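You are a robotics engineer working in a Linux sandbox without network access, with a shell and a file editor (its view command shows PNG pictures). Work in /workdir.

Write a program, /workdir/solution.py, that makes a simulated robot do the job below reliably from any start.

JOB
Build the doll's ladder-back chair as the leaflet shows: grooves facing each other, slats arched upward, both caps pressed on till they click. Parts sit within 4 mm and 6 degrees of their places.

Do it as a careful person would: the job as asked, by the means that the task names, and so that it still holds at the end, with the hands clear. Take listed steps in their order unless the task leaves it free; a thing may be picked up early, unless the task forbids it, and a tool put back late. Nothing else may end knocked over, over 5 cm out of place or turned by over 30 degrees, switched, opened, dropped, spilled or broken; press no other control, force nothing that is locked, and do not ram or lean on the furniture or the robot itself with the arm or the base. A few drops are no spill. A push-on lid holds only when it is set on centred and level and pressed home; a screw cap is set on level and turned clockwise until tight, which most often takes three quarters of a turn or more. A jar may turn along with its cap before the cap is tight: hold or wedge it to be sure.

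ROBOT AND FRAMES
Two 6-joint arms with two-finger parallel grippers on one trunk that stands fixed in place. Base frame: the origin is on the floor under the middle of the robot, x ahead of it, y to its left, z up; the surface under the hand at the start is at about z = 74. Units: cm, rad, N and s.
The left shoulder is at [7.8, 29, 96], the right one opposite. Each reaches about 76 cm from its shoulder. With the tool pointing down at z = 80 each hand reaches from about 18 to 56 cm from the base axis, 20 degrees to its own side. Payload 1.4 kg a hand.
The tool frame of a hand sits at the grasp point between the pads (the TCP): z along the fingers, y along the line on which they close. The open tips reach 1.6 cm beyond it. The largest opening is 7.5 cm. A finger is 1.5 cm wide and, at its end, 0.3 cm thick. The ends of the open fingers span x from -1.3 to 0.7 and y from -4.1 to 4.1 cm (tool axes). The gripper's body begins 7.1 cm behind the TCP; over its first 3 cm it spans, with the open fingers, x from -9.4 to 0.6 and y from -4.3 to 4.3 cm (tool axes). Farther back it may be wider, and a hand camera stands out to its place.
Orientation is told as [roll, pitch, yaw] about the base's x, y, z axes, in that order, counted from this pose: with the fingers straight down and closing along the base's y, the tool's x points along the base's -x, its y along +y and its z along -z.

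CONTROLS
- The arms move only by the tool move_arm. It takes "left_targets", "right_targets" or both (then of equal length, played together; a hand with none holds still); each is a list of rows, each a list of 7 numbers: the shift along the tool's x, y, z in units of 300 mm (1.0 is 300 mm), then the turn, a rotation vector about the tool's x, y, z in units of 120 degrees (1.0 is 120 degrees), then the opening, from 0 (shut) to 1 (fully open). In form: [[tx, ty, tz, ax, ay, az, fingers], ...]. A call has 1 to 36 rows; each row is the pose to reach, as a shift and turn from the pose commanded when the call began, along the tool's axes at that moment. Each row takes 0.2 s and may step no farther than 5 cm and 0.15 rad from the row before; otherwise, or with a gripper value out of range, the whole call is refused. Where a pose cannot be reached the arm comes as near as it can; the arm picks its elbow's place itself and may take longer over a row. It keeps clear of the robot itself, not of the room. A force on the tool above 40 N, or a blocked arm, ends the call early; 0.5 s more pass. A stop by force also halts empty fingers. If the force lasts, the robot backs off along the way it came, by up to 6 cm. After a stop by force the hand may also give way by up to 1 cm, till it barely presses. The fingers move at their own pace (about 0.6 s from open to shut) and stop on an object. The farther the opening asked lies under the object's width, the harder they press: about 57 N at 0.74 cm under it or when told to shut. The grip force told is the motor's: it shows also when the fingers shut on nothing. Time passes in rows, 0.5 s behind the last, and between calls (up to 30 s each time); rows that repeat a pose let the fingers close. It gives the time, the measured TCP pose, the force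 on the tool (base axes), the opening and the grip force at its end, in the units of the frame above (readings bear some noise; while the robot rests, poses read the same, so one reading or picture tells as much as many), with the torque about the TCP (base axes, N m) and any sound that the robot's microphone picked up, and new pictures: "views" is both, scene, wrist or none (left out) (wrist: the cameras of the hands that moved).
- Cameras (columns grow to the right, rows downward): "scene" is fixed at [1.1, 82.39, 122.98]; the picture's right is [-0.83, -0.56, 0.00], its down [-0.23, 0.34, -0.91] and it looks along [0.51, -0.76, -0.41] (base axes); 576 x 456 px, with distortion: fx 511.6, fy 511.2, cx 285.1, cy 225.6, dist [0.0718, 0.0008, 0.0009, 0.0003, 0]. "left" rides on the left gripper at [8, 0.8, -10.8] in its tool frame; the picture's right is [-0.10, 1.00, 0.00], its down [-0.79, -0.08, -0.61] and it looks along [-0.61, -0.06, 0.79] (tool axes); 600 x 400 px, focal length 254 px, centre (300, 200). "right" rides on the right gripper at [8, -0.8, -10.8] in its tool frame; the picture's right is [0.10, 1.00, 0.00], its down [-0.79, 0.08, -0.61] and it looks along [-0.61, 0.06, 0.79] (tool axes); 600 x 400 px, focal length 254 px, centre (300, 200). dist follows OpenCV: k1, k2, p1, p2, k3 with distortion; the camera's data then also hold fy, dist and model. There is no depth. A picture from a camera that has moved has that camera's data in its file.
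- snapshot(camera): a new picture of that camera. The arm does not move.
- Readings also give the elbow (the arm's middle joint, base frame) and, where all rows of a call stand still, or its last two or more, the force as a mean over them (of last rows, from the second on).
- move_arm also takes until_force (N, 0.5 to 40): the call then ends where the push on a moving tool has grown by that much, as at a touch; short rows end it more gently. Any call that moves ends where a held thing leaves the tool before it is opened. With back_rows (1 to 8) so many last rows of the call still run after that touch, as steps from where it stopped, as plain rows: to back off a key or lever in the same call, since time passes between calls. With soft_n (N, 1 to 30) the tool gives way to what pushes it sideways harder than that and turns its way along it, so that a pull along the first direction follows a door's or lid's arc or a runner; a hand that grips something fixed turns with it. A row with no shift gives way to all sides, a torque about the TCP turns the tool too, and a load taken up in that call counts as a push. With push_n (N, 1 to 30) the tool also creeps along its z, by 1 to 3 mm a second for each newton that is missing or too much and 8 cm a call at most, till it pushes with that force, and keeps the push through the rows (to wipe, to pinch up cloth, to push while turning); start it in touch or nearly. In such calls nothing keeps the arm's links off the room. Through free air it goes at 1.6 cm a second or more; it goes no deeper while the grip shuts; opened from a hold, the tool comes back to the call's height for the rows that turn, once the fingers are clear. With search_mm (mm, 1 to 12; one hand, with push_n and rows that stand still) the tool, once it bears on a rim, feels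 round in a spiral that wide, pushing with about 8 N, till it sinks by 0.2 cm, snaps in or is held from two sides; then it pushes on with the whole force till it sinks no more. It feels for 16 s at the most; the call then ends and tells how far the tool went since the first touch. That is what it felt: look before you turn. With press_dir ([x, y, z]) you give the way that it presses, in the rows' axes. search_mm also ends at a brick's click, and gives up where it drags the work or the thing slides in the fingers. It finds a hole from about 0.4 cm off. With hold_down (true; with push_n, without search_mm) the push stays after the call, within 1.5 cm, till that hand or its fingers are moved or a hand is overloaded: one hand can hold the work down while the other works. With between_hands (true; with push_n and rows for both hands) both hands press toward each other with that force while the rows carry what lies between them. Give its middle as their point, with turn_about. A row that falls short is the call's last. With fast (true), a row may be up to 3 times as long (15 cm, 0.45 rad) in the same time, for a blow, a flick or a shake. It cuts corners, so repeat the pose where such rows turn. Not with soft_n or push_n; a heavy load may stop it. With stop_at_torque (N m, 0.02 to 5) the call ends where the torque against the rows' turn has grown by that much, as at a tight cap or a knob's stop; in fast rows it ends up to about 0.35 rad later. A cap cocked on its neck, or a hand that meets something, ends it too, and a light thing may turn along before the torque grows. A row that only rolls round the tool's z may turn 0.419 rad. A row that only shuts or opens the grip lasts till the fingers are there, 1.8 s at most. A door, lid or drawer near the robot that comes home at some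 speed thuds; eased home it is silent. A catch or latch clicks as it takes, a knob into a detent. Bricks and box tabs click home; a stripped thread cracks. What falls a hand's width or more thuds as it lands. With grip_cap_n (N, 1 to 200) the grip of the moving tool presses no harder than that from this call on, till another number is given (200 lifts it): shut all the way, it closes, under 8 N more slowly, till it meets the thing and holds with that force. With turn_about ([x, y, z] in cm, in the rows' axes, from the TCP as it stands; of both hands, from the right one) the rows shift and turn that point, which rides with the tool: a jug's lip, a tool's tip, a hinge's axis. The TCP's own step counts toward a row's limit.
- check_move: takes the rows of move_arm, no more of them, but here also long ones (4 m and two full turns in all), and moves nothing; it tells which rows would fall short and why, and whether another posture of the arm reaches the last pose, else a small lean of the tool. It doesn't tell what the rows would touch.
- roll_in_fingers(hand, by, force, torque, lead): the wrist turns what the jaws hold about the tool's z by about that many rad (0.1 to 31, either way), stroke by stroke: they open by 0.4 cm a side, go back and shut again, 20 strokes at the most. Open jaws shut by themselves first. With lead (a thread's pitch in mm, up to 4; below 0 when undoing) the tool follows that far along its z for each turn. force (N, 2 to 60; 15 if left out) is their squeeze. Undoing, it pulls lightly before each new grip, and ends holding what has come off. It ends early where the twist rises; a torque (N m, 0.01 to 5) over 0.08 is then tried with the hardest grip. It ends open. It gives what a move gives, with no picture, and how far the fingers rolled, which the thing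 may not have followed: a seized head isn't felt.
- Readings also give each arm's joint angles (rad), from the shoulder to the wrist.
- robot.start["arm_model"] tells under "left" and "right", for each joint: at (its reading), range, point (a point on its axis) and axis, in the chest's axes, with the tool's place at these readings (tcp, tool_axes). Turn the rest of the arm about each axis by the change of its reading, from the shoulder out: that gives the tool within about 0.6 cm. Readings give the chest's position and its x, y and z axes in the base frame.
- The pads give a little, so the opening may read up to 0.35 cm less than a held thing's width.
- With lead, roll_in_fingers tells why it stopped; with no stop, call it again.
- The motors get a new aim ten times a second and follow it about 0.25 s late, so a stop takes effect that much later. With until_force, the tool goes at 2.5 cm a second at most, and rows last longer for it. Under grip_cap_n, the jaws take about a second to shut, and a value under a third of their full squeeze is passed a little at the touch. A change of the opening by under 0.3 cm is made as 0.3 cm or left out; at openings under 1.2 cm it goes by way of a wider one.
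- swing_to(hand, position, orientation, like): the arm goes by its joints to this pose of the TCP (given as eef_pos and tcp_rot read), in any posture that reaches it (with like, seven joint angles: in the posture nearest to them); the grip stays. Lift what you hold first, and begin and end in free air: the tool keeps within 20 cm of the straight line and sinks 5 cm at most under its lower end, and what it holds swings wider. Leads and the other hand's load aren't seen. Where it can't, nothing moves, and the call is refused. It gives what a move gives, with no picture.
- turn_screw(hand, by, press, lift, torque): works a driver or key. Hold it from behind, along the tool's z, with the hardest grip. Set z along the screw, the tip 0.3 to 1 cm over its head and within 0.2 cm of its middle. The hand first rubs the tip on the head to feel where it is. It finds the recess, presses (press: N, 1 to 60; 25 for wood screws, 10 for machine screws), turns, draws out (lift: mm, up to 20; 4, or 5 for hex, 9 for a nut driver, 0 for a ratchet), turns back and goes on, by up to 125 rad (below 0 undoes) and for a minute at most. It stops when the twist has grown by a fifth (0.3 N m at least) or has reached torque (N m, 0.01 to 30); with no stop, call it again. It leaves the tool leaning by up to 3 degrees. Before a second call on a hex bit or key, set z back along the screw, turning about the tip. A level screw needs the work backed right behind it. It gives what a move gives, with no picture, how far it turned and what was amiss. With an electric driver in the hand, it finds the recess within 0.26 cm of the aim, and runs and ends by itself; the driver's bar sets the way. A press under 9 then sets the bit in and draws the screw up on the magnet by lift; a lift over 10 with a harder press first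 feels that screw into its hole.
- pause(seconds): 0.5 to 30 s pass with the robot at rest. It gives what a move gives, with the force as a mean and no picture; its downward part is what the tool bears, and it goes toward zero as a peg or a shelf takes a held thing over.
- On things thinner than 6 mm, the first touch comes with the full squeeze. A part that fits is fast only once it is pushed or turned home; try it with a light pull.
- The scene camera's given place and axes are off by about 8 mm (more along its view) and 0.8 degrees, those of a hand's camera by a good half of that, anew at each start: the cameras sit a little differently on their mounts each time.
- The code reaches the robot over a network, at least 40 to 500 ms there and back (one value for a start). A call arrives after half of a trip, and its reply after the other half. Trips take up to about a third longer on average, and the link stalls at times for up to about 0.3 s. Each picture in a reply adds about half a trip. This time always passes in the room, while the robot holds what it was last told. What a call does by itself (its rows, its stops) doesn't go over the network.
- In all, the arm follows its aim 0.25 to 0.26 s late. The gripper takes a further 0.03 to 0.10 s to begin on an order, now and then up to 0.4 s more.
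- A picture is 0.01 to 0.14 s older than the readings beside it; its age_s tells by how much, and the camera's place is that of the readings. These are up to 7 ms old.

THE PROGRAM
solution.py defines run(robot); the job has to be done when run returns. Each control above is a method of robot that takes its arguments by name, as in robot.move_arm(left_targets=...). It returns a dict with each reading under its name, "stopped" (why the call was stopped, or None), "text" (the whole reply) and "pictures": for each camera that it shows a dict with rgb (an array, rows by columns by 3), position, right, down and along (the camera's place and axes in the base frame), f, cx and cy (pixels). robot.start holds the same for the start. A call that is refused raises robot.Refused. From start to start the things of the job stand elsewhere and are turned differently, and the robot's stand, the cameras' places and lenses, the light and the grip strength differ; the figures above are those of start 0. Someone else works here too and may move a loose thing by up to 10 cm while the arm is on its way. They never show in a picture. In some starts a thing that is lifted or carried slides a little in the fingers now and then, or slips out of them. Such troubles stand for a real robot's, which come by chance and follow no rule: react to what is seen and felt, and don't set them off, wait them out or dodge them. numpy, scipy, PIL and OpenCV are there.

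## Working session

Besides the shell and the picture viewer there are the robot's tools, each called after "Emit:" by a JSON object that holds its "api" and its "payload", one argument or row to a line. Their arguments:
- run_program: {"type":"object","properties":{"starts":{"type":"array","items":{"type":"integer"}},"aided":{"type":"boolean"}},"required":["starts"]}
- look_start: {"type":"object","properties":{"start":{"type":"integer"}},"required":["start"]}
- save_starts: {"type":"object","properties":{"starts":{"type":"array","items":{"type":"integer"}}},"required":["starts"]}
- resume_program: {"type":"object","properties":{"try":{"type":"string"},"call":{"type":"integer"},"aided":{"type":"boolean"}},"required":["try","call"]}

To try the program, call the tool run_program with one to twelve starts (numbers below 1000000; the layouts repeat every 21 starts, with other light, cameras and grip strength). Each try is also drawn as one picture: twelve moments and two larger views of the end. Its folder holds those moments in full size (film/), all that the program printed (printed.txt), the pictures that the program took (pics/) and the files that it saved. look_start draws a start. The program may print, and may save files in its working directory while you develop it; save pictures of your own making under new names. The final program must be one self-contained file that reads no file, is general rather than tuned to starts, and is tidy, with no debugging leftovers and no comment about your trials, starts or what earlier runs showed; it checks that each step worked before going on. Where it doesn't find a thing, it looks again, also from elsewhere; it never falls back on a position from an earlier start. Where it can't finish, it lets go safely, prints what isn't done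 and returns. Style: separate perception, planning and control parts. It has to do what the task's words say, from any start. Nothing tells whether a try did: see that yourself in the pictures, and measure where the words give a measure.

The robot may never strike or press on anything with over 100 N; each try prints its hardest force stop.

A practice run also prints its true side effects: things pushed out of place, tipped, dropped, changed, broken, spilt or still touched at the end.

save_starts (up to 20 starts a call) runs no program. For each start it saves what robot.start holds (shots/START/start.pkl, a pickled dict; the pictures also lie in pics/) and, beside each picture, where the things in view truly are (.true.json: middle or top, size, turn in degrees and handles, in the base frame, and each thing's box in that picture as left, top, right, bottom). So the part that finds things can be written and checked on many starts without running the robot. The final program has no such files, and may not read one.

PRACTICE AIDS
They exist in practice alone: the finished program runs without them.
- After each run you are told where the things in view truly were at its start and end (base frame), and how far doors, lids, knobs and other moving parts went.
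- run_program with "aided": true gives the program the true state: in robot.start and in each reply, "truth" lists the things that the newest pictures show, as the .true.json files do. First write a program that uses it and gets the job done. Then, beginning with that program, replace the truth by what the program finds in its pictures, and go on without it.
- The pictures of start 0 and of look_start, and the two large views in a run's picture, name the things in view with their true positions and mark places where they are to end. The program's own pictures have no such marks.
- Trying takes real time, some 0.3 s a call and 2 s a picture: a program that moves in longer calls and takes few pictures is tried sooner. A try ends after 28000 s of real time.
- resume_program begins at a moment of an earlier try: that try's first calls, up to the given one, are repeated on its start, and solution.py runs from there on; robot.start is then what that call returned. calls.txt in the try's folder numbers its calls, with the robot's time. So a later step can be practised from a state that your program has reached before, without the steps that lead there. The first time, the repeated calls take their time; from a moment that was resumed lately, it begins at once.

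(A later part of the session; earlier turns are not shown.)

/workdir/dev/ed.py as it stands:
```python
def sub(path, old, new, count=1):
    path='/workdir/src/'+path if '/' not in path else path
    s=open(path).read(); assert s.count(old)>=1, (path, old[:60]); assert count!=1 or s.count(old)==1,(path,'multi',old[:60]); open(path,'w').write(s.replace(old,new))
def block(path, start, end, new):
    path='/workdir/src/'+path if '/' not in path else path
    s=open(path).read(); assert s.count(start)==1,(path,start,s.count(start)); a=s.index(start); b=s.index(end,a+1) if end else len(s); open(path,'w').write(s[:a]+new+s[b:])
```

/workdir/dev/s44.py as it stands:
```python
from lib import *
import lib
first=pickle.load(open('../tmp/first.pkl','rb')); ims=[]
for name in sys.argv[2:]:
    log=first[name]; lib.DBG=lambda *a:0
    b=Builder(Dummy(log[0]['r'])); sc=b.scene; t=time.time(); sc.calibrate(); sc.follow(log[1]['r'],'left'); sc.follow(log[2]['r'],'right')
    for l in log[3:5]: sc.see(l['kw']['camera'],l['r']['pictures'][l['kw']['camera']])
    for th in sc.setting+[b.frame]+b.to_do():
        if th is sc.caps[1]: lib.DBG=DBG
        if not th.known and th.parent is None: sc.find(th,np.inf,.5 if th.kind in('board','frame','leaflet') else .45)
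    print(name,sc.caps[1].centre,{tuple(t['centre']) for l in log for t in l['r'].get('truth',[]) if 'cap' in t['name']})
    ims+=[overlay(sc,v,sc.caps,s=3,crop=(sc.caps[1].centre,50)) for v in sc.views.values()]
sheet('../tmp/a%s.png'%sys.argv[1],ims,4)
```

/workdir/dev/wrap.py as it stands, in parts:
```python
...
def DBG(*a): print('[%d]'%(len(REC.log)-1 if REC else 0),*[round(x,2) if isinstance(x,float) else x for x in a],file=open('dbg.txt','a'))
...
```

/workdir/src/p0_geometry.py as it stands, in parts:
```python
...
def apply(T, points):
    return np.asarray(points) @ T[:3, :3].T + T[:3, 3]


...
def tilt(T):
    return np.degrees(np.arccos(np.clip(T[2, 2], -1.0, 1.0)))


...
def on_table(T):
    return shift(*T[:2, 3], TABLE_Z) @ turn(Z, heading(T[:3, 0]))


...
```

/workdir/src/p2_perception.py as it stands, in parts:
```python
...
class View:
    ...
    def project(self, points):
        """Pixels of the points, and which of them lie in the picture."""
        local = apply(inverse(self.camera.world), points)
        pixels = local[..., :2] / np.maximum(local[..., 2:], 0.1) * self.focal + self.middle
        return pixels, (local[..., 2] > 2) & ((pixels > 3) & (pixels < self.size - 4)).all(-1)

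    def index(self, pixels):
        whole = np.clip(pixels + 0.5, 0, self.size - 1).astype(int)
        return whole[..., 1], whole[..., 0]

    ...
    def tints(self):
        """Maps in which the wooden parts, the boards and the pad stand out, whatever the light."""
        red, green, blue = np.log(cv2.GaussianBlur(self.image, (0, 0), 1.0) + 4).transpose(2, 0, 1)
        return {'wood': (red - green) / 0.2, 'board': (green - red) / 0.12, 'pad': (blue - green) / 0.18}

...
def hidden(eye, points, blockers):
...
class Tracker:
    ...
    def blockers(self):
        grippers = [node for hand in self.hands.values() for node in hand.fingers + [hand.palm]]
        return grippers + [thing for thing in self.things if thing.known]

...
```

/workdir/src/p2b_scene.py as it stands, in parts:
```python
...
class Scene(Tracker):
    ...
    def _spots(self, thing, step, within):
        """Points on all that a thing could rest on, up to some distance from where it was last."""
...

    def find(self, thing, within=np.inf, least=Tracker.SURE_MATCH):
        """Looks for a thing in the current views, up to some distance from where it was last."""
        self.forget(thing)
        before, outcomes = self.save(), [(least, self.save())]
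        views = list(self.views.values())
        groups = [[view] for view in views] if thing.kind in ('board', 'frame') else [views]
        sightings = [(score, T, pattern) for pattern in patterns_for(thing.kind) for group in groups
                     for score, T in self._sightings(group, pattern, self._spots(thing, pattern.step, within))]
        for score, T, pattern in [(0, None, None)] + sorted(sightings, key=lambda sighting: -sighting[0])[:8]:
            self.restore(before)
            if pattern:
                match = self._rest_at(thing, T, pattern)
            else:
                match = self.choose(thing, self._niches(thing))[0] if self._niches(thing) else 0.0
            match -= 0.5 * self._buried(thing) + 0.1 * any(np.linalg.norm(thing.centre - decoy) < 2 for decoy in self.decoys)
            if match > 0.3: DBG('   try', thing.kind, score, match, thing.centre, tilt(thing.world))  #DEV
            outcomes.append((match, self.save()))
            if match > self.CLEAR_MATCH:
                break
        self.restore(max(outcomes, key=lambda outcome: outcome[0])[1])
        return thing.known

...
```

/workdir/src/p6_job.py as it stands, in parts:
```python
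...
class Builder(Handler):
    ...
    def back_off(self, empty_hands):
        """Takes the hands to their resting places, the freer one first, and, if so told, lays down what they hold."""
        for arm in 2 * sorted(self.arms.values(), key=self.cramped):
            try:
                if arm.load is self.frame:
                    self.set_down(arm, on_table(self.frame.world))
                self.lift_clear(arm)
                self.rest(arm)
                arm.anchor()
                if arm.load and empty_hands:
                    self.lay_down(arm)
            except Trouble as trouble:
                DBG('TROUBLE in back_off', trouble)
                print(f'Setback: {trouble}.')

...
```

View /workdir/tmp/a.png

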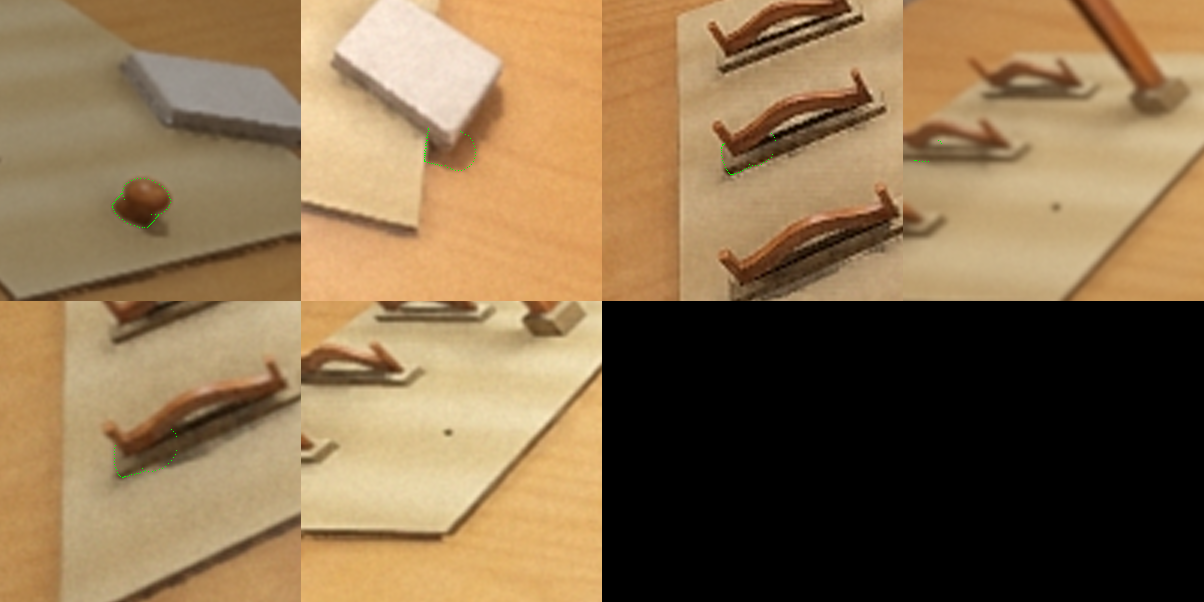

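```bash
cd /workdir/dev; export OMP_NUM_THREADS=1 OPENBLAS_NUM_THREADS=1
python - <<'E'
from ed import *
sub('p2b_scene.py','''    def find(self, thing, within''','''    def _pale(self, cap):
        """The share of a cap that is hardly redder than the table in the views; shadows have a cap's outline at times."""
        points, pale = apply(cap.world, (cap.shape.skin + cap.shape.centre) / 2), [False]
        others = [node for node in self.blockers() if node is not cap and node is not cap.parent]
        for view in self.views.values():
            (pixels, shown), (table, on_table) = view.project(points), view.project(self._spots(cap, 2, np.inf))
            shown &= ~hidden(view.camera.position, points, others)
            if on_table.any():
                tint = view.tints['wood']
                pale += list(tint[view.index(pixels[shown])] < np.median(tint[view.index(table[on_table])]) + 0.65)
        return np.mean(pale)

    def find(self, thing, within''')
sub('p2b_scene.py','''            if match > 0.3: DBG('   try', thing.kind, score, match, thing.centre, tilt(thing.world))  #DEV
''','''            match -= 0.3 * self._pale(thing) if thing.kind == 'cap' else 0.0
            if match > 0.3: DBG('   try', thing.kind, score, match, thing.centre, tilt(thing.world), thing.kind == 'cap' and self._pale(thing))  #DEV
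''')
sub('p2b_scene.py','(table, on_table)','(table, table_shown)')
sub('p2b_scene.py','if on_table.any()','if table_shown.any()')
sub('p2b_scene.py','table[on_table]','table[table_shown]')
sub('./s44.py','if th is sc.caps[1]: lib.DBG=DBG','lib.DBG=DBG if th.kind=="cap" else lambda *a:0')
E
(python s44.py 0 015_start27 015_start24 015_start31 015_start28 > ../tmp/o0.txt &  python s44.py 1 018_start45 018_start36 015_start32 015_start25 > ../tmp/o1.txt; wait); cat ../tmp/o0.txt ../tmp/o1.txt
```

```text
   try cap 0.94 0.71 [ 36.58 -17.59  76.02] 0.0 0.09
015_start27 [ 0.   -0.    1.22] {(36.4, -17.9, 76.0), (30.6, 37.3, 75.2)}
   try cap 0.94 0.7 [42.4  -9.53 76.02] 0.0 0.1
   try cap 0.59 0.35 [43.13 43.55 75.72] 86.0 0.78
015_start24 [-0.   -0.    1.22] {(29.2, 46.8, 74.9), (42.4, -9.1, 76.0)}
   try cap 0.91 0.74 [47.71 14.79 76.02] 0.0 0.12
   try cap 0.89 0.77 [ 42.86 -37.84  76.02] 0.0 0.11
015_start31 [ 42.87 -37.83  76.02] {(47.6, 15.1, 76.0), (43.0, -37.5, 76.0)}
   try cap 0.92 0.69 [47.79 24.34 76.02] 0.0 0.08
   try cap 0.7 0.6 [ 59.32 -23.55  75.72] 86.0 0.2
   try cap 0.57 0.45 [ 60.33 -24.7   74.92] 86.0 0.31
015_start28 [ 59.31 -23.56  75.72] {(58.8, -22.9, 76.0), (48.1, 24.2, 76.0)}
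   try cap 0.94 0.73 [42.39 -9.52 76.02] 0.0 0.06
018_start45 [ 0.   -0.    1.22] {(29.2, 46.8, 74.9), (42.4, -9.1, 76.0)}
   try cap 0.92 0.72 [26.27 -8.91 75.22] 0.0 0.09
   try cap 0.69 0.63 [50.83 49.9  76.02] 0.0 0.02
018_start36 [50.83 49.91 76.02] {(51.1, 49.6, 76.0), (26.3, -8.9, 75.2)}
   try cap 0.93 0.69 [ 38.24 -31.06  76.02] 0.0 0.14
   try cap 0.92 0.7 [37.38 29.08 76.02] 0.0 0.1
015_start32 [37.39 29.03 76.02] {(37.4, 29.1, 76.0), (38.0, -31.1, 76.0)}
   try cap 0.93 0.73 [46.27 30.26 76.02] 0.0 0.07
   try cap 0.89 0.7 [ 56.88 -24.05  76.02] 0.0 0.1
015_start25 [ 56.9  -24.04  76.02] {(56.8, -23.9, 76.0), (46.3, 30.3, 76.0)}
```

```bash
cd /workdir/dev; export OMP_NUM_THREADS=1 OPENBLAS_NUM_THREADS=1
python - <<'E'
from ed import *
sub('p2b_scene.py','''"""The share of a cap that is hardly redder than the table in the views; shadows have a cap's outline at times."""''','''"""Whether most of a cap is hardly redder than the table in the views, as a shadow with its outline is."""''')
sub('p2b_scene.py','return np.mean(pale)','return np.mean(pale) > 0.45')
sub('p2b_scene.py',"match -= 0.3 * self._pale(thing) if thing.kind == 'cap' else 0.0","match -= 0.2 * (thing.kind == 'cap' and self._pale(thing))")
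E
cat ../src/p4_control.py; sed -n 296,304p ../src/p5_handling.py; sed -n 1,10p ../src/p6_job.py
(timeout 550 python fake.py 8 15 3 > ../tmp/o0.txt &  timeout 550 python fake.py 19 7 4 > ../tmp/o1.txt; wait); cat ../tmp/o0.txt ../tmp/o1.txt | sed 's/<[^>]*>//g'
```

```text
# =============================================================================
# Control
# =============================================================================

class Arm:
    """Drives one soft-jointed arm. Goals are true poses of the tool, as the scene estimates them."""

    WIDEST = 7.5
    MOST_LEAD = 0.03
    RUN_UP = np.array([0.018, 0.028, 0.02, 0.025, 0.022, 0.025])

    def __init__(self, robot, side, planner):
        self.robot, self.side, self.planner = robot, side, planner
        self.scene, self.model = planner.scene, planner.arms[side]
        self.hand = self.scene.hands[side]
        self.reply = robot.start
        self.aim = self.hand.read.T         # the commanded pose
        self.opening = self.WIDEST          # the commanded opening
        self.adrift = False                 # whether the commanded pose is only a guess
        self.clicked = False                # whether something was heard to click home
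        self.lead = np.zeros(6)             # how far the joints' aims lie ahead of where they come to rest

    @property
    def tcp(self):
        return self.hand.tcp.world

    @property
    def load(self):
        return next((thing for thing in self.scene.things if thing.parent is self.hand.tcp), None)

    @property
    def hold(self):
        return Grasp(inverse(self.load.T), self.hand.width, self.hand.width, 0.0)

    @property
    def empty(self):
        return self.hand.width < 0.15

    @property
    def force(self):
        return np.array(self.reply[self.side + '_contact_force'])

    def aside(self, goal, up):
        """How far the tool is from the line on which it is to come down on a goal."""
        return np.linalg.norm(np.cross(goal[:3, 3] - self.tcp[:3, 3], up))

    def _play(self, aims, openings=None):
        """Runs through commanded poses, one each 0.2 s unless a step is too long for that."""
        rows, last = [], self.aim
        for aim, opening in zip(aims, [self.opening] * len(aims) if openings is None else openings):
            distance, angle = gap(last, aim)
            count = int(max(distance / 4.5, angle / 8)) + 1
            rows += [(between(last, aim, (k + 1) / count), opening) for k in range(count)]
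            last = aim
        while rows:
            batch = list(itertools.takewhile(lambda row: gap(self.aim, row[0])[1] < 115, rows[:36]))
            rows = rows[len(batch):]
            units = np.repeat([30, np.radians(120)], 3)
            targets = [np.r_[to_twist(inverse(self.aim) @ aim) / units, opening / self.WIDEST].tolist() for aim, opening in batch]
            self._call(self.robot.move_arm, **{self.side + '_targets': targets})
            self.aim, self.opening = batch[-1]
            self._check()

    def _call(self, control, **arguments):
        try:
            self.reply = control(**arguments)
        except self.robot.Refused as refusal:
            raise Trouble(f'the robot refused a move ({refusal})') from refusal
        self.scene.follow(self.reply, self.side)
        self.clicked |= bool(re.search(r'heard:.*(snap|click)', self.reply['text']))

    def _check(self):
        """Raises a trouble if the last call ended early or the load is gone."""
        fault = self.reply['stopped'] or ''
        if fault:
            self.aim, self.adrift = self.hand.read.T, True
        elif 'out of reach' in self.reply['text']:
            fault = f'the {self.side} hand has fallen short'
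            self.aim, self.adrift = self.model.tcp(self._joints_for(self.tcp)), True
        if self.load and (self.empty or 'left the tool' in fault):
            fault = f'the {self.load.kind} has slipped out'
            self.scene.forget(self.load)
        if fault:
            raise Trouble(fault)

    def anchor(self):
        """Makes the commanded pose certain again, by a swing to it. The hand has to be in free air."""
        if self.adrift:
            angles = Rotation.from_matrix((self.aim @ FINGERS_DOWN)[:3, :3]).as_euler('xyz')
            self._call(self.robot.swing_to, hand=self.side, position=self.aim[:3, 3].tolist(), orientation=angles.tolist(),
                       like=[float(angle) for angle in self.reply[self.side + '_joint angles']])
            self.adrift = False
            self._check()

    def _joints_for(self, tcp):
        return self.hand.joints_at(tcp) + self.lead

    def _aims(self, joints):
        return [self.model.tcp(np.clip(q, self.model.low + 0.015, self.model.high - 0.015)) for q in joints]

    def follow(self, poses, opening=None):
        """Runs through poses. The fingers go to a new opening as soon as they have room for that."""
        poses = poses + poses[-1:]
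        change = len(poses) if opening in (None, self.opening) else min(self.planner.first_room(self.side, poses, opening) + 1, len(poses) - 1)
        self._play(self._aims([self._joints_for(T) for T in poses]), [self.opening] * change + [opening] * (len(poses) - change))

    def travel(self, goal, opening=None):
        """Goes to a goal on a path that is clear, by way of the hand's resting place if need be."""
        way = self.planner.path(self.side, goal, opening)
        if not way and (detour := self.planner.path(self.side, self.planner.lookout(self.side))):
            self.follow(detour)
            way = self.planner.path(self.side, goal, opening)
        if not way:
            raise Trouble(f'the {self.side} hand has no free way')
        self.follow(way, opening)

    def glide(self, goal, step=0.5):
        """Goes straight to a goal."""
        start, end = self.model.joints(self.aim), self._joints_for(goal)
        distance, angle = gap(self.aim, self.model.tcp(end))
        shares = np.linspace(0, 1, int(max(distance, angle / 3) / step) + 2)[1:]
        line = [self.model.joints(between(self.model.tcp(start), self.model.tcp(end), share)) for share in shares]
        self._play(self._aims(line + [end]))

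    def settle(self, goal, trust=1.0, up=Z):
        """Comes down on a goal with every joint from the same side as ever, so that friction and play repeat.

        What the joints then still trail by is learnt, as far as `trust` says.
        """
        if self.aside(goal, up) > 5:
            raise Trouble(f'the {self.side} hand is not where it should be')
        end = self._joints_for(goal)
        above = self._joints_for(shift(*up) @ goal) - end
        sense = np.where(above > (-0.006, -0.001, -0.001, -0.001, np.inf, -0.006), 1, -1)
        run_up = sense * np.maximum(np.abs(above), self.RUN_UP)
        top = self.model.tcp(end + run_up)
        way_up = [between(self.aim, top, share) for share in np.linspace(0, 1, int(gap(self.aim, top)[0]) + 2)[1:]]
        self._play(self._aims([self.model.joints(T) for T in way_up] + [end + k * run_up for k in (1, 0.7, 0.4, 0.2, 0.07, 0, 0)]))
        trail = self.model.joints(self.aim) - self.model.joints(self.hand.read.T)
        self.lead += trust * (np.clip(trail, -self.MOST_LEAD, self.MOST_LEAD) - self.lead)

    def press(self, point, goal, *forces):
        """Bears down on what the tool, at about the pose `goal`, touches at a point: with each of the forces in turn."""
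        if (np.array(gap(self.tcp, goal)) > (2.5, 8)).any():
            raise Trouble(f'the {self.side} hand is not where it should be')
        joints, unloaded = [self.model.joints(self.aim)], self._joints_for(goal)
        for force in forces:
            end = unloaded + self.model.give(unloaded, -force * Z, point)
            joints += [*np.linspace(joints[-1], end, int(np.abs(end - joints[-1]).max() / 0.012) + 2)[1:], end, end]
        self._play(self._aims(joints[1:]))

    def grip(self, width):
        """Shuts the fingers, slowly till they are about to touch. Unless they stop at this width, they open again."""
        before, holds = self.opening, False
        openings = list(np.arange(width + 0.1, before - 0.3, 0.5)[::-1]) + [0.0] * 2
        try:
            self._play([self.aim] * len(openings), openings)
            DBG('grip', self.hand.width, self.force)
            holds = abs(self.hand.width - width) < 0.35 and not self.empty
        finally:
            if not holds:
                self.open(before)
        return holds

    def open(self, opening):
        self._play([self.aim] * 2, [opening] * 2)

    def snapshot(self):
        self.scene.see(self.side, self.robot.snapshot(camera=self.side)['pictures'][self.side])
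                    arm.press(mating.opening[:3, 3], mating.tool(z=-depth), 2)
                    self.verify(arm, 1.0)
                DBG('DOWN', mating.offset, arm.force, min(self.scene.report, key=lambda r: r[3:]))
                if mating.offset[2] > -0.2 or np.abs(mating.offset[:2]).max() > leeway:
                    aside = np.clip(aside - 0.6 * mating.offset[:2], -wiggle, wiggle)
                    break
            else:
                return
        raise Trouble(f'the {arm.load.kind} does not go in')


# =============================================================================
# The job
# =============================================================================

class Builder(Handler):
    """Carries out the leaflet's steps and checks each of them."""

    PATIENCE = 10           # setbacks with one part before it gives up
The chair is built.
8 ok cpu 122 rows 1742 calls 179 shov:r post:r  post:l  slat:l  1.0 3.2 5.5  slat:l  1.0 3.2 5.4  slat:l  1.0 2.4 3.8  cap:l  cap:r  pad:r     
The chair is built.
15 ok cpu 92 rows 1670 calls 179 shov:l post:r  post:l  slat:l  1.0 3.2 5.5  slat:l  1.0 3.2 5.4  slat:l  1.0 2.4 3.8  cap:l  cap:r  pad:r     
The chair is built.
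3 ok cpu 96 rows 1858 calls 192 shov:l shov:l post:r  post:l  slat:l  1.0 3.2 5.5  slat:l  1.0 3.2 5.4  slat:l  1.0 2.4 3.8  cap:l  cap:r  pad:r     
The chair is built.
19 ok cpu 126 rows 1598 calls 174 shov:r post:r  post:l  slat:l  1.0 3.2 5.5  slat:l  1.0 3.2 5.4  slat:l  1.0 2.4 3.8  cap:l  cap:r  pad:r     
The chair is built.
7 ok cpu 95 rows 1779 calls 181 shov:r post:r  post:l  slat:l  1.0 3.2 5.5  slat:l  1.0 3.2 5.4  slat:l  1.0 2.4 3.8  cap:l  cap:r  pad:r     
The chair is built.
4 ok cpu 86 rows 1740 calls 180 shov:l post:r  post:l  slat:l  1.0 3.2 5.5  slat:l  1.0 3.2 5.4  slat:l  1.0 2.4 3.8  cap:l  cap:r  pad:r     
```

```bash
cd /workdir/dev; sed -n 1,45p ../src/p0_geometry.py; cat wrap.py build.sh brief.sh
```

```text
"""Builds the doll's ladder-back chair with two arms.

The parts of this file, in order: geometry, models, perception, planning,
control and the job itself. Lengths are in cm, forces in N, joint angles in
rad and all other angles in degrees. A pose is a 4 x 4 matrix.
"""
import itertools
import re
from collections import namedtuple
from contextlib import contextmanager
from functools import cached_property

import cv2
import numpy as np
from scipy.spatial import ConvexHull
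from scipy.spatial.distance import cdist
from scipy.spatial.transform import Rotation

SIDES = ('left', 'right')
TABLE_Z = 74.0


class Trouble(Exception):
    """A step did not work out; the message says how."""


def other_side(side):
    return SIDES[1 - SIDES.index(side)]


# =============================================================================
# Geometry
# =============================================================================

FINGERS_DOWN = np.diag([-1.0, 1.0, -1.0, 1.0])
X, Y, Z = np.eye(3)


def pose(rotation, position):
    T = np.eye(4)
    T[:3, :3], T[:3, 3] = rotation, position
    return T


def shift(x=0.0, y=0.0, z=0.0):


# ---- development wrapper
import pickle, time, traceback, re, os
np.set_printoptions(precision=2, suppress=True, linewidth=200)
def tw(T):
    t=to_twist(T); t[3:]=np.degrees(t[3:]); return t
def dump_state(b):
    sc=b.scene; idx=lambda n: None if n is None else (sc.nodes.index(n) if n in sc.nodes else 'keep')
    return dict(offsets={h:x.error.offsets for h,x in sc.hands.items()},cov=sc.covariance.astype(np.float64), nodes=[(idx(n.parent),n.T,n.known) for n in sc.nodes],
        hands={h:(x.read.T,x.width) for h,x in sc.hands.items()}, arms={h:(a.aim,a.opening,a.lead.copy()) for h,a in b.arms.items()},
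        extra={k:v for k,v in vars(b).items() if isinstance(v,(int,float,np.ndarray))}, done=[sc.nodes.index(n) for n in getattr(b,'done',[])])
def load_state(b,s):
    sc=b.scene; sc.covariance=np.pad(s['cov'],(0,len(sc.covariance)-len(s['cov']))); sc.views={}
    for n,(p,T,k) in zip(sc.nodes,s['nodes']):
        if p!='keep': n.parent=None if p is None else sc.nodes[p]
        n.T,n.known=T,k
    for h,(T,w) in s['hands'].items(): sc.hands[h].read.T=T; sc.hands[h].open_to(w)
    for h,x in sc.hands.items():
        W=x.tcp.world; T=x.error.T; x.error.offsets=np.zeros(6); x.error.follow()
        if 'offsets' in s: x.error.offsets=s['offsets'][h]; x.error.follow(); continue
        A=np.linalg.inv(x.error.freedom.T@np.diag(1/loose(.3,.6)**2)@x.error.freedom+np.diag(1/x.error.DOUBT**2))@x.error.freedom.T@np.diag(1/loose(.3,.6)**2)
        x.error.nudge(A@to_twist(inverse(x.read.T)@W)); x.tcp.T=inverse(x.error.world)@W
        M=np.eye(len(sc.covariance)); M[x.tcp.slot,x.error.slot]=np.eye(6); M[x.error.slot,x.error.slot]=0; sc.covariance=M@sc.covariance@M.T
        G=np.zeros((len(M),6)); G[x.error.slot]=np.eye(6); G[x.tcp.slot]=-x.error.freedom; sc.covariance+=G*(x.error.DOUBT/3)**2@G.T
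    for h,(aim,o,l) in s['arms'].items(): b.arms[h].aim,b.arms[h].opening,b.arms[h].lead=aim,o,l.copy()
    vars(b).update(s['extra']); b.done=[sc.nodes[i] for i in s['done']]
class Rec:
    def __init__(self,robot):
        self.robot=robot; self.start=robot.start; self.Refused=robot.Refused; self.log=[dict(name='start',r=robot.start,state=None)]; self.b=None
    def __getattr__(self,name):
        def f(**kw):
            if self.b: self.log[-1]['state']=dump_state(self.b)
            r=getattr(self.robot,name)(**kw)
            self.log.append(dict(name=name,kw=kw,r=r,state=None,stack=[x.name for x in traceback.extract_stack() if x.filename==f.__code__.co_filename][1:-1]))
            odd=[x for x in r['text'].split('\n') if not re.match(r'(time_s|left_|right_|chest|taken|stops so far|\w+ joints allow|truth)',x)]
            if odd: DBG('   ',' | '.join(odd)[:300])
            return r
        return f
REC=None
def DBG(*a): print('[%d]'%(len(REC.log)-1 if REC else 0),*[round(x,2) if isinstance(x,float) else x for x in a],file=open('dbg.txt','a'))
_init=Builder.__init__
def _init2(self,robot):
    _init(self,robot); robot.b=self
Builder.__init__=_init2
def resumed(robot,run,call):
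    log=pickle.load(open(f'/workdir/runs/{run}/log.pkl','rb')); now=robot.start
    robot.start=log[0]['r']; b=Builder(robot); load_state(b,log[call]['state']); robot.log=log[:call+1]
    for l in robot.log[1:]: l['r'].pop('pictures',0)
    b.clicked=[c.parent for c in b.scene.caps if c in b.done]
    for a in b.arms.values(): a.reply=log[max(i for i in range(call+1) if log[i]['name']=='move_arm')]['r']
    return b
_run=globals().get('run')
def run(robot):
    global REC
    REC=Rec(robot); t0=time.time()
    try: (globals().get('main') or _run)(REC)
    except Exception: DBG(traceback.format_exc()); print(traceback.format_exc()[-200:])
    finally:
        if REC.b: REC.log[-1]['state']=dump_state(REC.b)
        pickle.dump(REC.log,open('log.pkl','wb')); print('calls',len(REC.log),'pics',sum(l['name']=='snapshot' for l in REC.log),'wall %.0f cpu %.0f'%(time.time()-t0,time.process_time()))
#!/bin/bash
# build.sh            -> clean;  build.sh dev [experiment] -> with recorder
cd /workdir
if [ "$1" = dev ]; then cat src/p*.py dev/wrap.py $2 > solution.py; else cat src/p*.py | grep -v '#DEV' | grep -v '^ *DBG(' > solution.py; fi
python -m py_compile solution.py && wc -l solution.py
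#!/bin/bash
# brief.sh run [from] : compact log
for r in "$@"; do echo "=== $r"; cut -c1-190 /workdir/runs/$r/dbg.txt | grep -v '   try' | grep -v -E 'approach|hover|offer|DOWN|find board|\] +stopped|press|surprise|\] grip|seat|slid|^ |^\[4\] find (cap|pad)|\] (post|slat|cap|pad) (left|right)' | sed -E 's/( [a-z]{2}[LR][0-9]{2})+ ?[a-zLR0-9]*$//; s/; the commanded.*//; s/\(the readings.*//' | cut -c1-130; done
```

```bash
cd /workdir/dev; python - <<'E'
from ed import *
sub('p0_geometry.py','''message says how."""
''','''message says how."""


SETBACKS = (Trouble, ValueError, LookupError)       # the last two where a fit or a plan has nothing to go by
''')
sub('p6_job.py','''            except Trouble as trouble:
                DBG('TROUBLE', trouble)''','''            except SETBACKS as trouble:
                DBG('TROUBLE', trouble, '' if isinstance(trouble, Trouble) else __import__('traceback').format_exc())''')
sub('p6_job.py','''            except Trouble as trouble:
                DBG('TROUBLE in back_off', trouble)''','''            except SETBACKS as trouble:
                DBG('TROUBLE in back_off', trouble, '' if isinstance(trouble, Trouble) else __import__('traceback').format_exc())''')
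E
cp -r ../src ../bak/src_023; ./build.sh dev; df -h /workdir | tail -1
```

```text
2492 solution.py
/dev/vda        252G   17G   65G  21% /
```

Emit:
{"api": "run_program", "payload": {
  "starts": [58,59,60,61,62,63,64,65,66,71,75,68],
  "aided": true
}}

```text
start 58: the program ran to its end; ended at 842 s after 378 calls; force stops 0; side effects: none; picture: runs/023_start58/film.png
truly, at the start (base frame, cm): doll chair frame middle [54.3, 7.6, 78.2], turned -61.0 degrees; grooved post middle [49.0, 36.0, 82.6], turned -175.0 degrees; grooved post middle [51.9, -10.2, 82.6], turned -165.0 degrees; arched slat middle [35.0, 45.8, 76.6], turned -85.0 degrees; arched slat middle [42.0, 46.5, 76.6], turned -85.0 degrees; arched slat middle [49.0, 47.1, 76.6], turned -85.0 degrees; seat pad middle [46.3, -25.7, 75.7], turned -65.0 degrees; post cap middle [52.9, 48.7, 76.0], turned -115.0 degrees; post cap middle [46.2, -8.2, 76.0], turned -152.0 degrees; parts board middle [42.5, 41.5, 75.3], turned -85.0 degrees; parts board middle [47.6, -17.5, 75.3], turned -75.0 degrees
truly, at the end (base frame, cm): doll chair frame middle [36.5, 1.0, 78.2], turned -72.0 degrees; grooved post middle [41.2, -1.9, 88.4], turned 108.0 degrees; grooved post middle [38.6, 6.1, 88.4], turned -72.0 degrees; arched slat middle [39.9, 2.1, 93.5], turned 108.0 degrees; arched slat middle [39.9, 2.0, 89.9], turned 108.0 degrees; arched slat middle [39.9, 2.1, 86.3], turned 108.0 degrees; seat pad middle [35.8, 0.7, 82.8], turned 108.0 degrees; post cap middle [38.6, 6.1, 96.7], turned -167.0 degrees; post cap middle [41.2, -1.9, 96.7], turned -123.0 degrees; parts board middle [47.5, -17.5, 75.3], turned -75.0 degrees; parts board middle [42.1, 41.4, 75.3], turned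 -85.0 degrees
The chair is built.
calls 379 pics 177 wall 2335 cpu 364

start 59: the program ran to its end; ended at 950 s after 426 calls; force stops 0; side effects: none; picture: runs/023_start59/film.png
truly, at the start (base frame, cm): doll chair frame middle [53.8, 1.7, 78.2], turned -146.0 degrees; grooved post middle [53.3, 33.2, 82.6], turned -164.0 degrees; grooved post middle [52.1, -19.4, 82.6], turned -171.0 degrees; arched slat middle [37.8, 40.1, 76.6], turned -74.0 degrees; arched slat middle [44.5, 42.1, 76.6], turned -74.0 degrees; arched slat middle [51.2, 44.0, 76.6], turned -74.0 degrees; seat pad middle [46.3, -31.1, 75.7], turned -175.0 degrees; post cap middle [50.1, 36.3, 76.0], turned 42.0 degrees; post cap middle [51.3, -9.5, 75.2], turned -37.0 degrees; parts board middle [45.9, 37.3, 75.3], turned -74.0 degrees; parts board middle [47.1, -26.3, 75.3], turned -81.0 degrees
truly, at the end (base frame, cm): doll chair frame middle [36.5, 1.1, 78.2], turned -73.0 degrees; grooved post middle [41.1, -1.9, 88.4], turned 107.0 degrees; grooved post middle [38.7, 6.1, 88.4], turned -73.0 degrees; arched slat middle [39.9, 2.1, 93.5], turned 107.0 degrees; arched slat middle [39.9, 2.1, 89.9], turned 107.0 degrees; arched slat middle [39.9, 2.1, 86.3], turned 107.0 degrees; seat pad middle [35.8, 0.8, 82.8], turned -73.0 degrees; post cap middle [38.7, 6.1, 96.7], turned 1.0 degrees; post cap middle [41.1, -1.9, 96.7], turned -15.0 degrees; parts board middle [47.1, -26.3, 75.3], turned -81.0 degrees; parts board middle [45.6, 37.2, 75.3], turned -74.0 degrees
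The chair is built.
calls 427 pics 215 wall 2401 cpu 318

start 60: the program ran to its end; ended at 929 s after 391 calls; force stops 0; side effects: none; picture: runs/023_start60/film.png
truly, at the start (base frame, cm): doll chair frame middle [53.7, 10.1, 78.2], turned -151.0 degrees; grooved post middle [60.0, 28.2, 82.6], turned -170.0 degrees; grooved post middle [56.3, -19.0, 82.6], turned 170.0 degrees; arched slat middle [45.3, 36.8, 76.6], turned -80.0 degrees; arched slat middle [52.2, 38.0, 76.6], turned -80.0 degrees; arched slat middle [59.1, 39.3, 76.6], turned -80.0 degrees; seat pad middle [50.1, -34.1, 75.7], turned 129.0 degrees; post cap middle [43.4, 22.0, 76.0], turned 154.0 degrees; post cap middle [49.1, -16.8, 76.0], turned 4.0 degrees; parts board middle [49.3, -23.8, 75.3], turned -100.0 degrees; parts board middle [53.1, 33.1, 75.3], turned -80.0 degrees
truly, at the end (base frame, cm): doll chair frame middle [36.4, 0.9, 78.2], turned -74.0 degrees; grooved post middle [41.0, -2.1, 88.4], turned 106.0 degrees; grooved post middle [38.8, 6.0, 88.4], turned -74.0 degrees; arched slat middle [39.9, 1.9, 93.5], turned -75.0 degrees; arched slat middle [39.9, 1.9, 89.9], turned -75.0 degrees; arched slat middle [39.9, 1.9, 86.3], turned -75.0 degrees; seat pad middle [35.7, 0.8, 82.8], turned -74.0 degrees; post cap middle [38.8, 6.0, 96.7], turned 139.0 degrees; post cap middle [41.0, -2.1, 96.7], turned 26.0 degrees; parts board middle [49.2, -23.8, 75.3], turned -100.0 degrees; parts board middle [52.9, 33.1, 75.3], turned -80.0 degrees
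The chair is built.
calls 392 pics 194 wall 2351 cpu 328

start 61: the program ran to its end; ended at 825 s after 395 calls; force stops 0; side effects: none; picture: runs/023_start61/film.png
truly, at the start (base frame, cm): doll chair frame middle [50.8, -2.5, 78.2], turned -15.0 degrees; grooved post middle [49.9, 20.5, 82.6], turned -172.0 degrees; grooved post middle [48.2, -24.6, 82.6], turned -178.0 degrees; arched slat middle [35.4, 29.5, 76.6], turned -82.0 degrees; arched slat middle [42.3, 30.5, 76.6], turned -82.0 degrees; arched slat middle [49.3, 31.5, 76.6], turned -82.0 degrees; seat pad middle [37.8, -36.8, 75.7], turned -117.0 degrees; post cap middle [33.4, 23.1, 76.0], turned -101.0 degrees; post cap middle [41.7, -19.2, 76.0], turned -169.0 degrees; parts board middle [42.4, -30.8, 75.3], turned -88.0 degrees; parts board middle [43.1, 25.5, 75.3], turned -82.0 degrees
truly, at the end (base frame, cm): doll chair frame middle [36.2, -0.1, 78.2], turned -71.0 degrees; grooved post middle [41.0, -2.9, 88.4], turned 109.0 degrees; grooved post middle [38.2, 5.1, 88.4], turned -71.0 degrees; arched slat middle [39.6, 1.2, 93.5], turned -71.0 degrees; arched slat middle [39.6, 1.2, 89.9], turned -71.0 degrees; arched slat middle [39.6, 1.1, 86.3], turned -71.0 degrees; seat pad middle [35.5, -0.3, 82.8], turned -71.0 degrees; post cap middle [38.2, 5.1, 96.7], turned -74.0 degrees; post cap middle [41.0, -2.9, 96.7], turned -163.0 degrees; parts board middle [42.6, 25.6, 75.3], turned -82.0 degrees; parts board middle [42.3, -30.8, 75.3], turned -88.0 degrees
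The chair is built.
calls 396 pics 199 wall 2275 cpu 319

start 62: the program ran to its end; ended at 794 s after 359 calls; force stops 0; side effects: none; picture: runs/023_start62/film.png
truly, at the start (base frame, cm): doll chair frame middle [49.9, 9.8, 78.2], turned 96.0 degrees; grooved post middle [54.5, 32.1, 82.6], turned -169.0 degrees; grooved post middle [50.8, -14.0, 82.6], turned 175.0 degrees; arched slat middle [39.7, 40.6, 76.6], turned -79.0 degrees; arched slat middle [46.6, 41.8, 76.6], turned -79.0 degrees; arched slat middle [53.4, 43.1, 76.6], turned -79.0 degrees; seat pad middle [46.4, -20.6, 75.7], turned 26.0 degrees; post cap middle [38.6, 47.3, 76.0], turned -171.0 degrees; post cap middle [33.2, -11.6, 76.0], turned -171.0 degrees; parts board middle [44.3, -19.5, 75.3], turned -95.0 degrees; parts board middle [47.5, 36.9, 75.3], turned -79.0 degrees
truly, at the end (base frame, cm): doll chair frame middle [36.2, 2.1, 78.2], turned -70.0 degrees; grooved post middle [41.1, -0.6, 88.4], turned 110.0 degrees; grooved post middle [38.2, 7.3, 88.4], turned -71.0 degrees; arched slat middle [39.6, 3.3, 93.5], turned 110.0 degrees; arched slat middle [39.6, 3.4, 89.9], turned 110.0 degrees; arched slat middle [39.6, 3.4, 86.3], turned 110.0 degrees; seat pad middle [35.5, 1.8, 82.8], turned 110.0 degrees; post cap middle [41.1, -0.6, 96.7], turned 115.0 degrees; post cap middle [38.2, 7.3, 96.7], turned -139.0 degrees; parts board middle [44.2, -19.5, 75.3], turned -95.0 degrees; parts board middle [47.4, 36.9, 75.3], turned -80.0 degrees
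The chair is built.
calls 360 pics 171 wall 2151 cpu 328

start 63: the program ran to its end; ended at 920 s after 400 calls; force stops 0; side effects: none; picture: runs/023_start63/film.png
truly, at the start (base frame, cm): doll chair frame middle [51.3, 9.6, 78.2], turned 40.0 degrees; grooved post middle [52.6, 34.6, 82.6], turned 176.0 degrees; grooved post middle [52.1, -18.8, 82.6], turned 167.0 degrees; arched slat middle [40.4, 46.5, 76.6], turned -94.0 degrees; arched slat middle [47.3, 46.0, 76.6], turned -94.0 degrees; arched slat middle [54.3, 45.5, 76.6], turned -94.0 degrees; seat pad middle [46.9, -26.3, 75.7], turned 148.0 degrees; post cap middle [30.9, 40.5, 75.2], turned 72.0 degrees; post cap middle [35.0, -18.3, 76.0], turned -107.0 degrees; parts board middle [47.0, 41.0, 75.3], turned -94.0 degrees; parts board middle [44.9, -23.3, 75.3], turned -103.0 degrees
truly, at the end (base frame, cm): doll chair frame middle [36.1, 0.7, 78.2], turned -70.0 degrees; grooved post middle [41.0, -2.0, 88.4], turned 110.0 degrees; grooved post middle [38.1, 5.9, 88.4], turned -70.0 degrees; arched slat middle [39.5, 2.0, 93.5], turned 110.0 degrees; arched slat middle [39.5, 1.9, 89.9], turned 110.0 degrees; arched slat middle [39.5, 2.0, 86.3], turned 110.0 degrees; seat pad middle [35.4, 0.4, 82.8], turned -70.0 degrees; post cap middle [38.1, 5.9, 96.7], turned -21.0 degrees; post cap middle [41.0, -2.0, 96.7], turned -122.0 degrees; parts board middle [44.9, -23.2, 75.3], turned -103.0 degrees; parts board middle [46.8, 41.0, 75.3], turned -94.0 degrees
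The chair is built.
calls 401 pics 198 wall 2292 cpu 312

start 64: the program ran to its end; ended at 914 s after 396 calls; force stops 0; side effects: none; picture: runs/023_start64/film.png
truly, at the start (base frame, cm): doll chair frame middle [55.8, -8.5, 78.2], turned 169.0 degrees; grooved post middle [58.6, 20.3, 82.6], turned -168.0 degrees; grooved post middle [54.5, -28.4, 82.6], turned 173.0 degrees; arched slat middle [43.6, 28.4, 76.6], turned -78.0 degrees; arched slat middle [50.5, 29.8, 76.6], turned -78.0 degrees; arched slat middle [57.3, 31.3, 76.6], turned -78.0 degrees; seat pad middle [46.8, -33.4, 75.7], turned 7.0 degrees; post cap middle [48.8, 22.1, 76.0], turned -105.0 degrees; post cap middle [37.7, -41.0, 76.0], turned -172.0 degrees; parts board middle [47.8, -33.6, 75.3], turned -97.0 degrees; parts board middle [51.5, 24.9, 75.3], turned -78.0 degrees
truly, at the end (base frame, cm): doll chair frame middle [36.8, 0.2, 78.2], turned -71.0 degrees; grooved post middle [41.6, -2.6, 88.4], turned 109.0 degrees; grooved post middle [38.9, 5.4, 88.4], turned -72.0 degrees; arched slat middle [40.2, 1.4, 93.5], turned -71.0 degrees; arched slat middle [40.2, 1.4, 89.9], turned -71.0 degrees; arched slat middle [40.2, 1.4, 86.3], turned -71.0 degrees; seat pad middle [36.1, 0.0, 82.8], turned 109.0 degrees; post cap middle [38.9, 5.4, 96.7], turned -139.0 degrees; post cap middle [41.6, -2.6, 96.7], turned -123.0 degrees; parts board middle [47.7, -33.5, 75.3], turned -97.0 degrees; parts board middle [51.3, 24.9, 75.3], turned -78.0 degrees
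The chair is built.
calls 397 pics 194 wall 2262 cpu 302

start 65: the program ran to its end; ended at 1257 s after 505 calls; force stops 0; side effects: none; picture: runs/023_start65/film.png
truly, at the start (base frame, cm): doll chair frame middle [54.8, -4.0, 78.2], turned -132.0 degrees; grooved post middle [55.6, 25.7, 82.6], turned -175.0 degrees; grooved post middle [57.4, -22.3, 82.6], turned 176.0 degrees; arched slat middle [41.8, 35.6, 76.6], turned -85.0 degrees; arched slat middle [48.8, 36.2, 76.6], turned -85.0 degrees; arched slat middle [55.7, 36.7, 76.6], turned -85.0 degrees; seat pad middle [53.2, -37.1, 75.7], turned 151.0 degrees; post cap middle [43.8, 42.2, 76.0], turned 157.0 degrees; post cap middle [42.7, -28.7, 76.0], turned 58.0 degrees; parts board middle [51.0, -27.9, 75.3], turned -94.0 degrees; parts board middle [49.2, 31.2, 75.3], turned -85.0 degrees
truly, at the end (base frame, cm): doll chair frame middle [36.4, -0.1, 78.2], turned -73.0 degrees; grooved post middle [41.1, -3.0, 88.4], turned 107.0 degrees; grooved post middle [38.6, 5.0, 88.4], turned -73.0 degrees; arched slat middle [39.8, 0.9, 93.5], turned -73.0 degrees; arched slat middle [39.8, 0.9, 89.9], turned -73.0 degrees; arched slat middle [39.8, 0.9, 86.3], turned 107.0 degrees; seat pad middle [35.7, -0.3, 82.8], turned -73.0 degrees; post cap middle [38.6, 5.0, 96.7], turned 107.0 degrees; post cap middle [41.1, -3.0, 96.7], turned 105.0 degrees; parts board middle [49.1, 31.2, 75.3], turned -86.0 degrees; parts board middle [51.0, -27.9, 75.3], turned -94.0 degrees
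Setback: the slat has slipped out.
Setback: the slat has slipped out.
The chair is built.
calls 506 pics 242 wall 2773 cpu 383

start 66: the program ran to its end; ended at 994 s after 487 calls; force stops 0; side effects: none; picture: runs/023_start66/film.png
truly, at the start (base frame, cm): doll chair frame middle [57.1, 4.9, 78.2], turned 105.0 degrees; grooved post middle [51.6, 31.4, 82.6], turned -171.0 degrees; grooved post middle [54.7, -13.9, 82.6], turned 176.0 degrees; arched slat middle [37.0, 40.2, 76.6], turned -81.0 degrees; arched slat middle [43.9, 41.3, 76.6], turned -81.0 degrees; arched slat middle [50.8, 42.5, 76.6], turned -81.0 degrees; seat pad middle [43.1, -26.8, 75.7], turned 120.0 degrees; post cap middle [29.2, 46.8, 74.9], turned 91.0 degrees; post cap middle [42.4, -9.1, 76.0], turned 174.0 degrees; parts board middle [48.3, -19.5, 75.3], turned -94.0 degrees; parts board middle [44.7, 36.4, 75.3], turned -81.0 degrees
truly, at the end (base frame, cm): doll chair frame middle [36.6, 2.6, 78.2], turned -71.0 degrees; grooved post middle [41.4, -0.2, 88.4], turned 109.0 degrees; grooved post middle [38.6, 7.7, 88.4], turned -71.0 degrees; arched slat middle [40.0, 3.8, 93.5], turned 109.0 degrees; arched slat middle [40.0, 3.8, 89.9], turned 109.0 degrees; arched slat middle [40.0, 3.7, 86.3], turned 109.0 degrees; seat pad middle [35.9, 2.3, 82.8], turned -71.0 degrees; post cap middle [41.4, -0.2, 96.7], turned -136.0 degrees; post cap middle [38.6, 7.7, 96.7], turned 164.0 degrees; parts board middle [44.5, 36.4, 75.3], turned -81.0 degrees; parts board middle [48.2, -19.5, 75.3], turned -94.0 degrees
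Setback: the cap has yet to be pressed home.
The chair is built.
calls 488 pics 228 wall 2478 cpu 341

start 71: the program ran to its end; ended at 1204 s after 534 calls; force stops 0; side effects: none; picture: runs/023_start71/film.png
truly, at the start (base frame, cm): doll chair frame middle [55.1, 0.7, 78.2], turned -72.0 degrees; grooved post middle [50.6, 26.9, 82.6], turned 176.0 degrees; grooved post middle [51.1, -21.4, 82.6], turned -179.0 degrees; arched slat middle [38.5, 38.8, 76.6], turned -94.0 degrees; arched slat middle [45.5, 38.3, 76.6], turned -94.0 degrees; arched slat middle [52.5, 37.7, 76.6], turned -94.0 degrees; seat pad middle [44.7, -35.2, 75.7], turned 147.0 degrees; post cap middle [61.2, 25.2, 75.2], turned -12.0 degrees; post cap middle [34.3, -21.1, 76.0], turned -127.0 degrees; parts board middle [45.2, -27.4, 75.3], turned -89.0 degrees; parts board middle [45.1, 33.3, 75.3], turned -94.0 degrees
truly, at the end (base frame, cm): doll chair frame middle [35.7, -0.8, 78.2], turned -73.0 degrees; grooved post middle [40.4, -3.8, 88.4], turned 107.0 degrees; grooved post middle [37.9, 4.3, 88.4], turned -72.0 degrees; arched slat middle [39.1, 0.2, 93.5], turned 107.0 degrees; arched slat middle [39.1, 0.2, 89.9], turned 107.0 degrees; arched slat middle [39.1, 0.3, 86.3], turned 107.0 degrees; seat pad middle [34.9, -1.1, 82.8], turned -73.0 degrees; post cap middle [37.9, 4.3, 96.7], turned -43.0 degrees; post cap middle [40.4, -3.8, 96.7], turned -118.0 degrees; parts board middle [45.1, -27.4, 75.3], turned -89.0 degrees; parts board middle [44.9, 33.3, 75.3], turned -94.0 degrees
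Setback: the post does not go in.
The chair is built.
calls 535 pics 282 wall 2723 cpu 364

start 75: the program ran to its end; ended at 970 s after 425 calls; force stops 0; side effects: none; picture: runs/023_start75/film.png
truly, at the start (base frame, cm): doll chair frame middle [55.2, -1.4, 78.2], turned 25.0 degrees; grooved post middle [52.5, 26.4, 82.6], turned -170.0 degrees; grooved post middle [53.8, -26.0, 82.6], turned 166.0 degrees; arched slat middle [37.8, 35.0, 76.6], turned -80.0 degrees; arched slat middle [44.7, 36.2, 76.6], turned -80.0 degrees; arched slat middle [51.5, 37.4, 76.6], turned -80.0 degrees; seat pad middle [45.9, -32.4, 75.7], turned -2.0 degrees; post cap middle [47.9, 23.4, 76.0], turned -14.0 degrees; post cap middle [49.0, -13.1, 75.2], turned -82.0 degrees; parts board middle [45.5, 31.3, 75.3], turned -80.0 degrees; parts board middle [46.6, -30.5, 75.3], turned -104.0 degrees
truly, at the end (base frame, cm): doll chair frame middle [36.7, 0.8, 78.2], turned -73.0 degrees; grooved post middle [41.3, -2.2, 88.4], turned 107.0 degrees; grooved post middle [38.9, 5.9, 88.4], turned -73.0 degrees; arched slat middle [40.1, 1.9, 93.5], turned -73.0 degrees; arched slat middle [40.1, 1.8, 89.9], turned -73.0 degrees; arched slat middle [40.1, 1.8, 86.3], turned -73.0 degrees; seat pad middle [36.0, 0.6, 82.8], turned 107.0 degrees; post cap middle [38.9, 5.9, 96.7], turned -48.0 degrees; post cap middle [41.3, -2.2, 96.7], turned -55.0 degrees; parts board middle [46.5, -30.5, 75.3], turned -103.0 degrees; parts board middle [45.3, 31.3, 75.3], turned -80.0 degrees
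The chair is built.
calls 426 pics 210 wall 2407 cpu 330

start 68: the program ran to its end; ended at 843 s after 402 calls; force stops 0; side effects: none; picture: runs/023_start68/film.png
truly, at the start (base frame, cm): doll chair frame middle [52.9, -2.6, 78.2], turned 23.0 degrees; grooved post middle [53.2, 26.7, 82.6], turned -180.0 degrees; grooved post middle [53.3, -20.5, 82.6], turned -179.0 degrees; arched slat middle [40.1, 37.6, 76.6], turned -90.0 degrees; arched slat middle [47.1, 37.7, 76.6], turned -90.0 degrees; arched slat middle [54.1, 37.7, 76.6], turned -90.0 degrees; seat pad middle [47.5, -36.3, 75.7], turned 21.0 degrees; post cap middle [50.5, 33.7, 76.0], turned 51.0 degrees; post cap middle [57.9, -33.6, 76.0], turned -165.0 degrees; parts board middle [47.4, -26.5, 75.3], turned -89.0 degrees; parts board middle [47.1, 32.7, 75.3], turned -90.0 degrees
truly, at the end (base frame, cm): doll chair frame middle [36.0, 0.0, 78.2], turned -72.0 degrees; grooved post middle [40.7, -2.8, 88.4], turned 108.0 degrees; grooved post middle [38.1, 5.1, 88.4], turned -72.0 degrees; arched slat middle [39.4, 1.2, 93.5], turned 108.0 degrees; arched slat middle [39.4, 1.2, 89.9], turned 108.0 degrees; arched slat middle [39.4, 1.2, 86.3], turned 108.0 degrees; seat pad middle [35.2, -0.2, 82.8], turned 109.0 degrees; post cap middle [38.1, 5.1, 96.7], turned -1.0 degrees; post cap middle [40.7, -2.8, 96.7], turned -138.0 degrees; parts board middle [47.4, -26.5, 75.3], turned -89.0 degrees; parts board middle [47.0, 32.6, 75.3], turned -90.0 degrees
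The chair is built.
calls 403 pics 198 wall 2274 cpu 315
```

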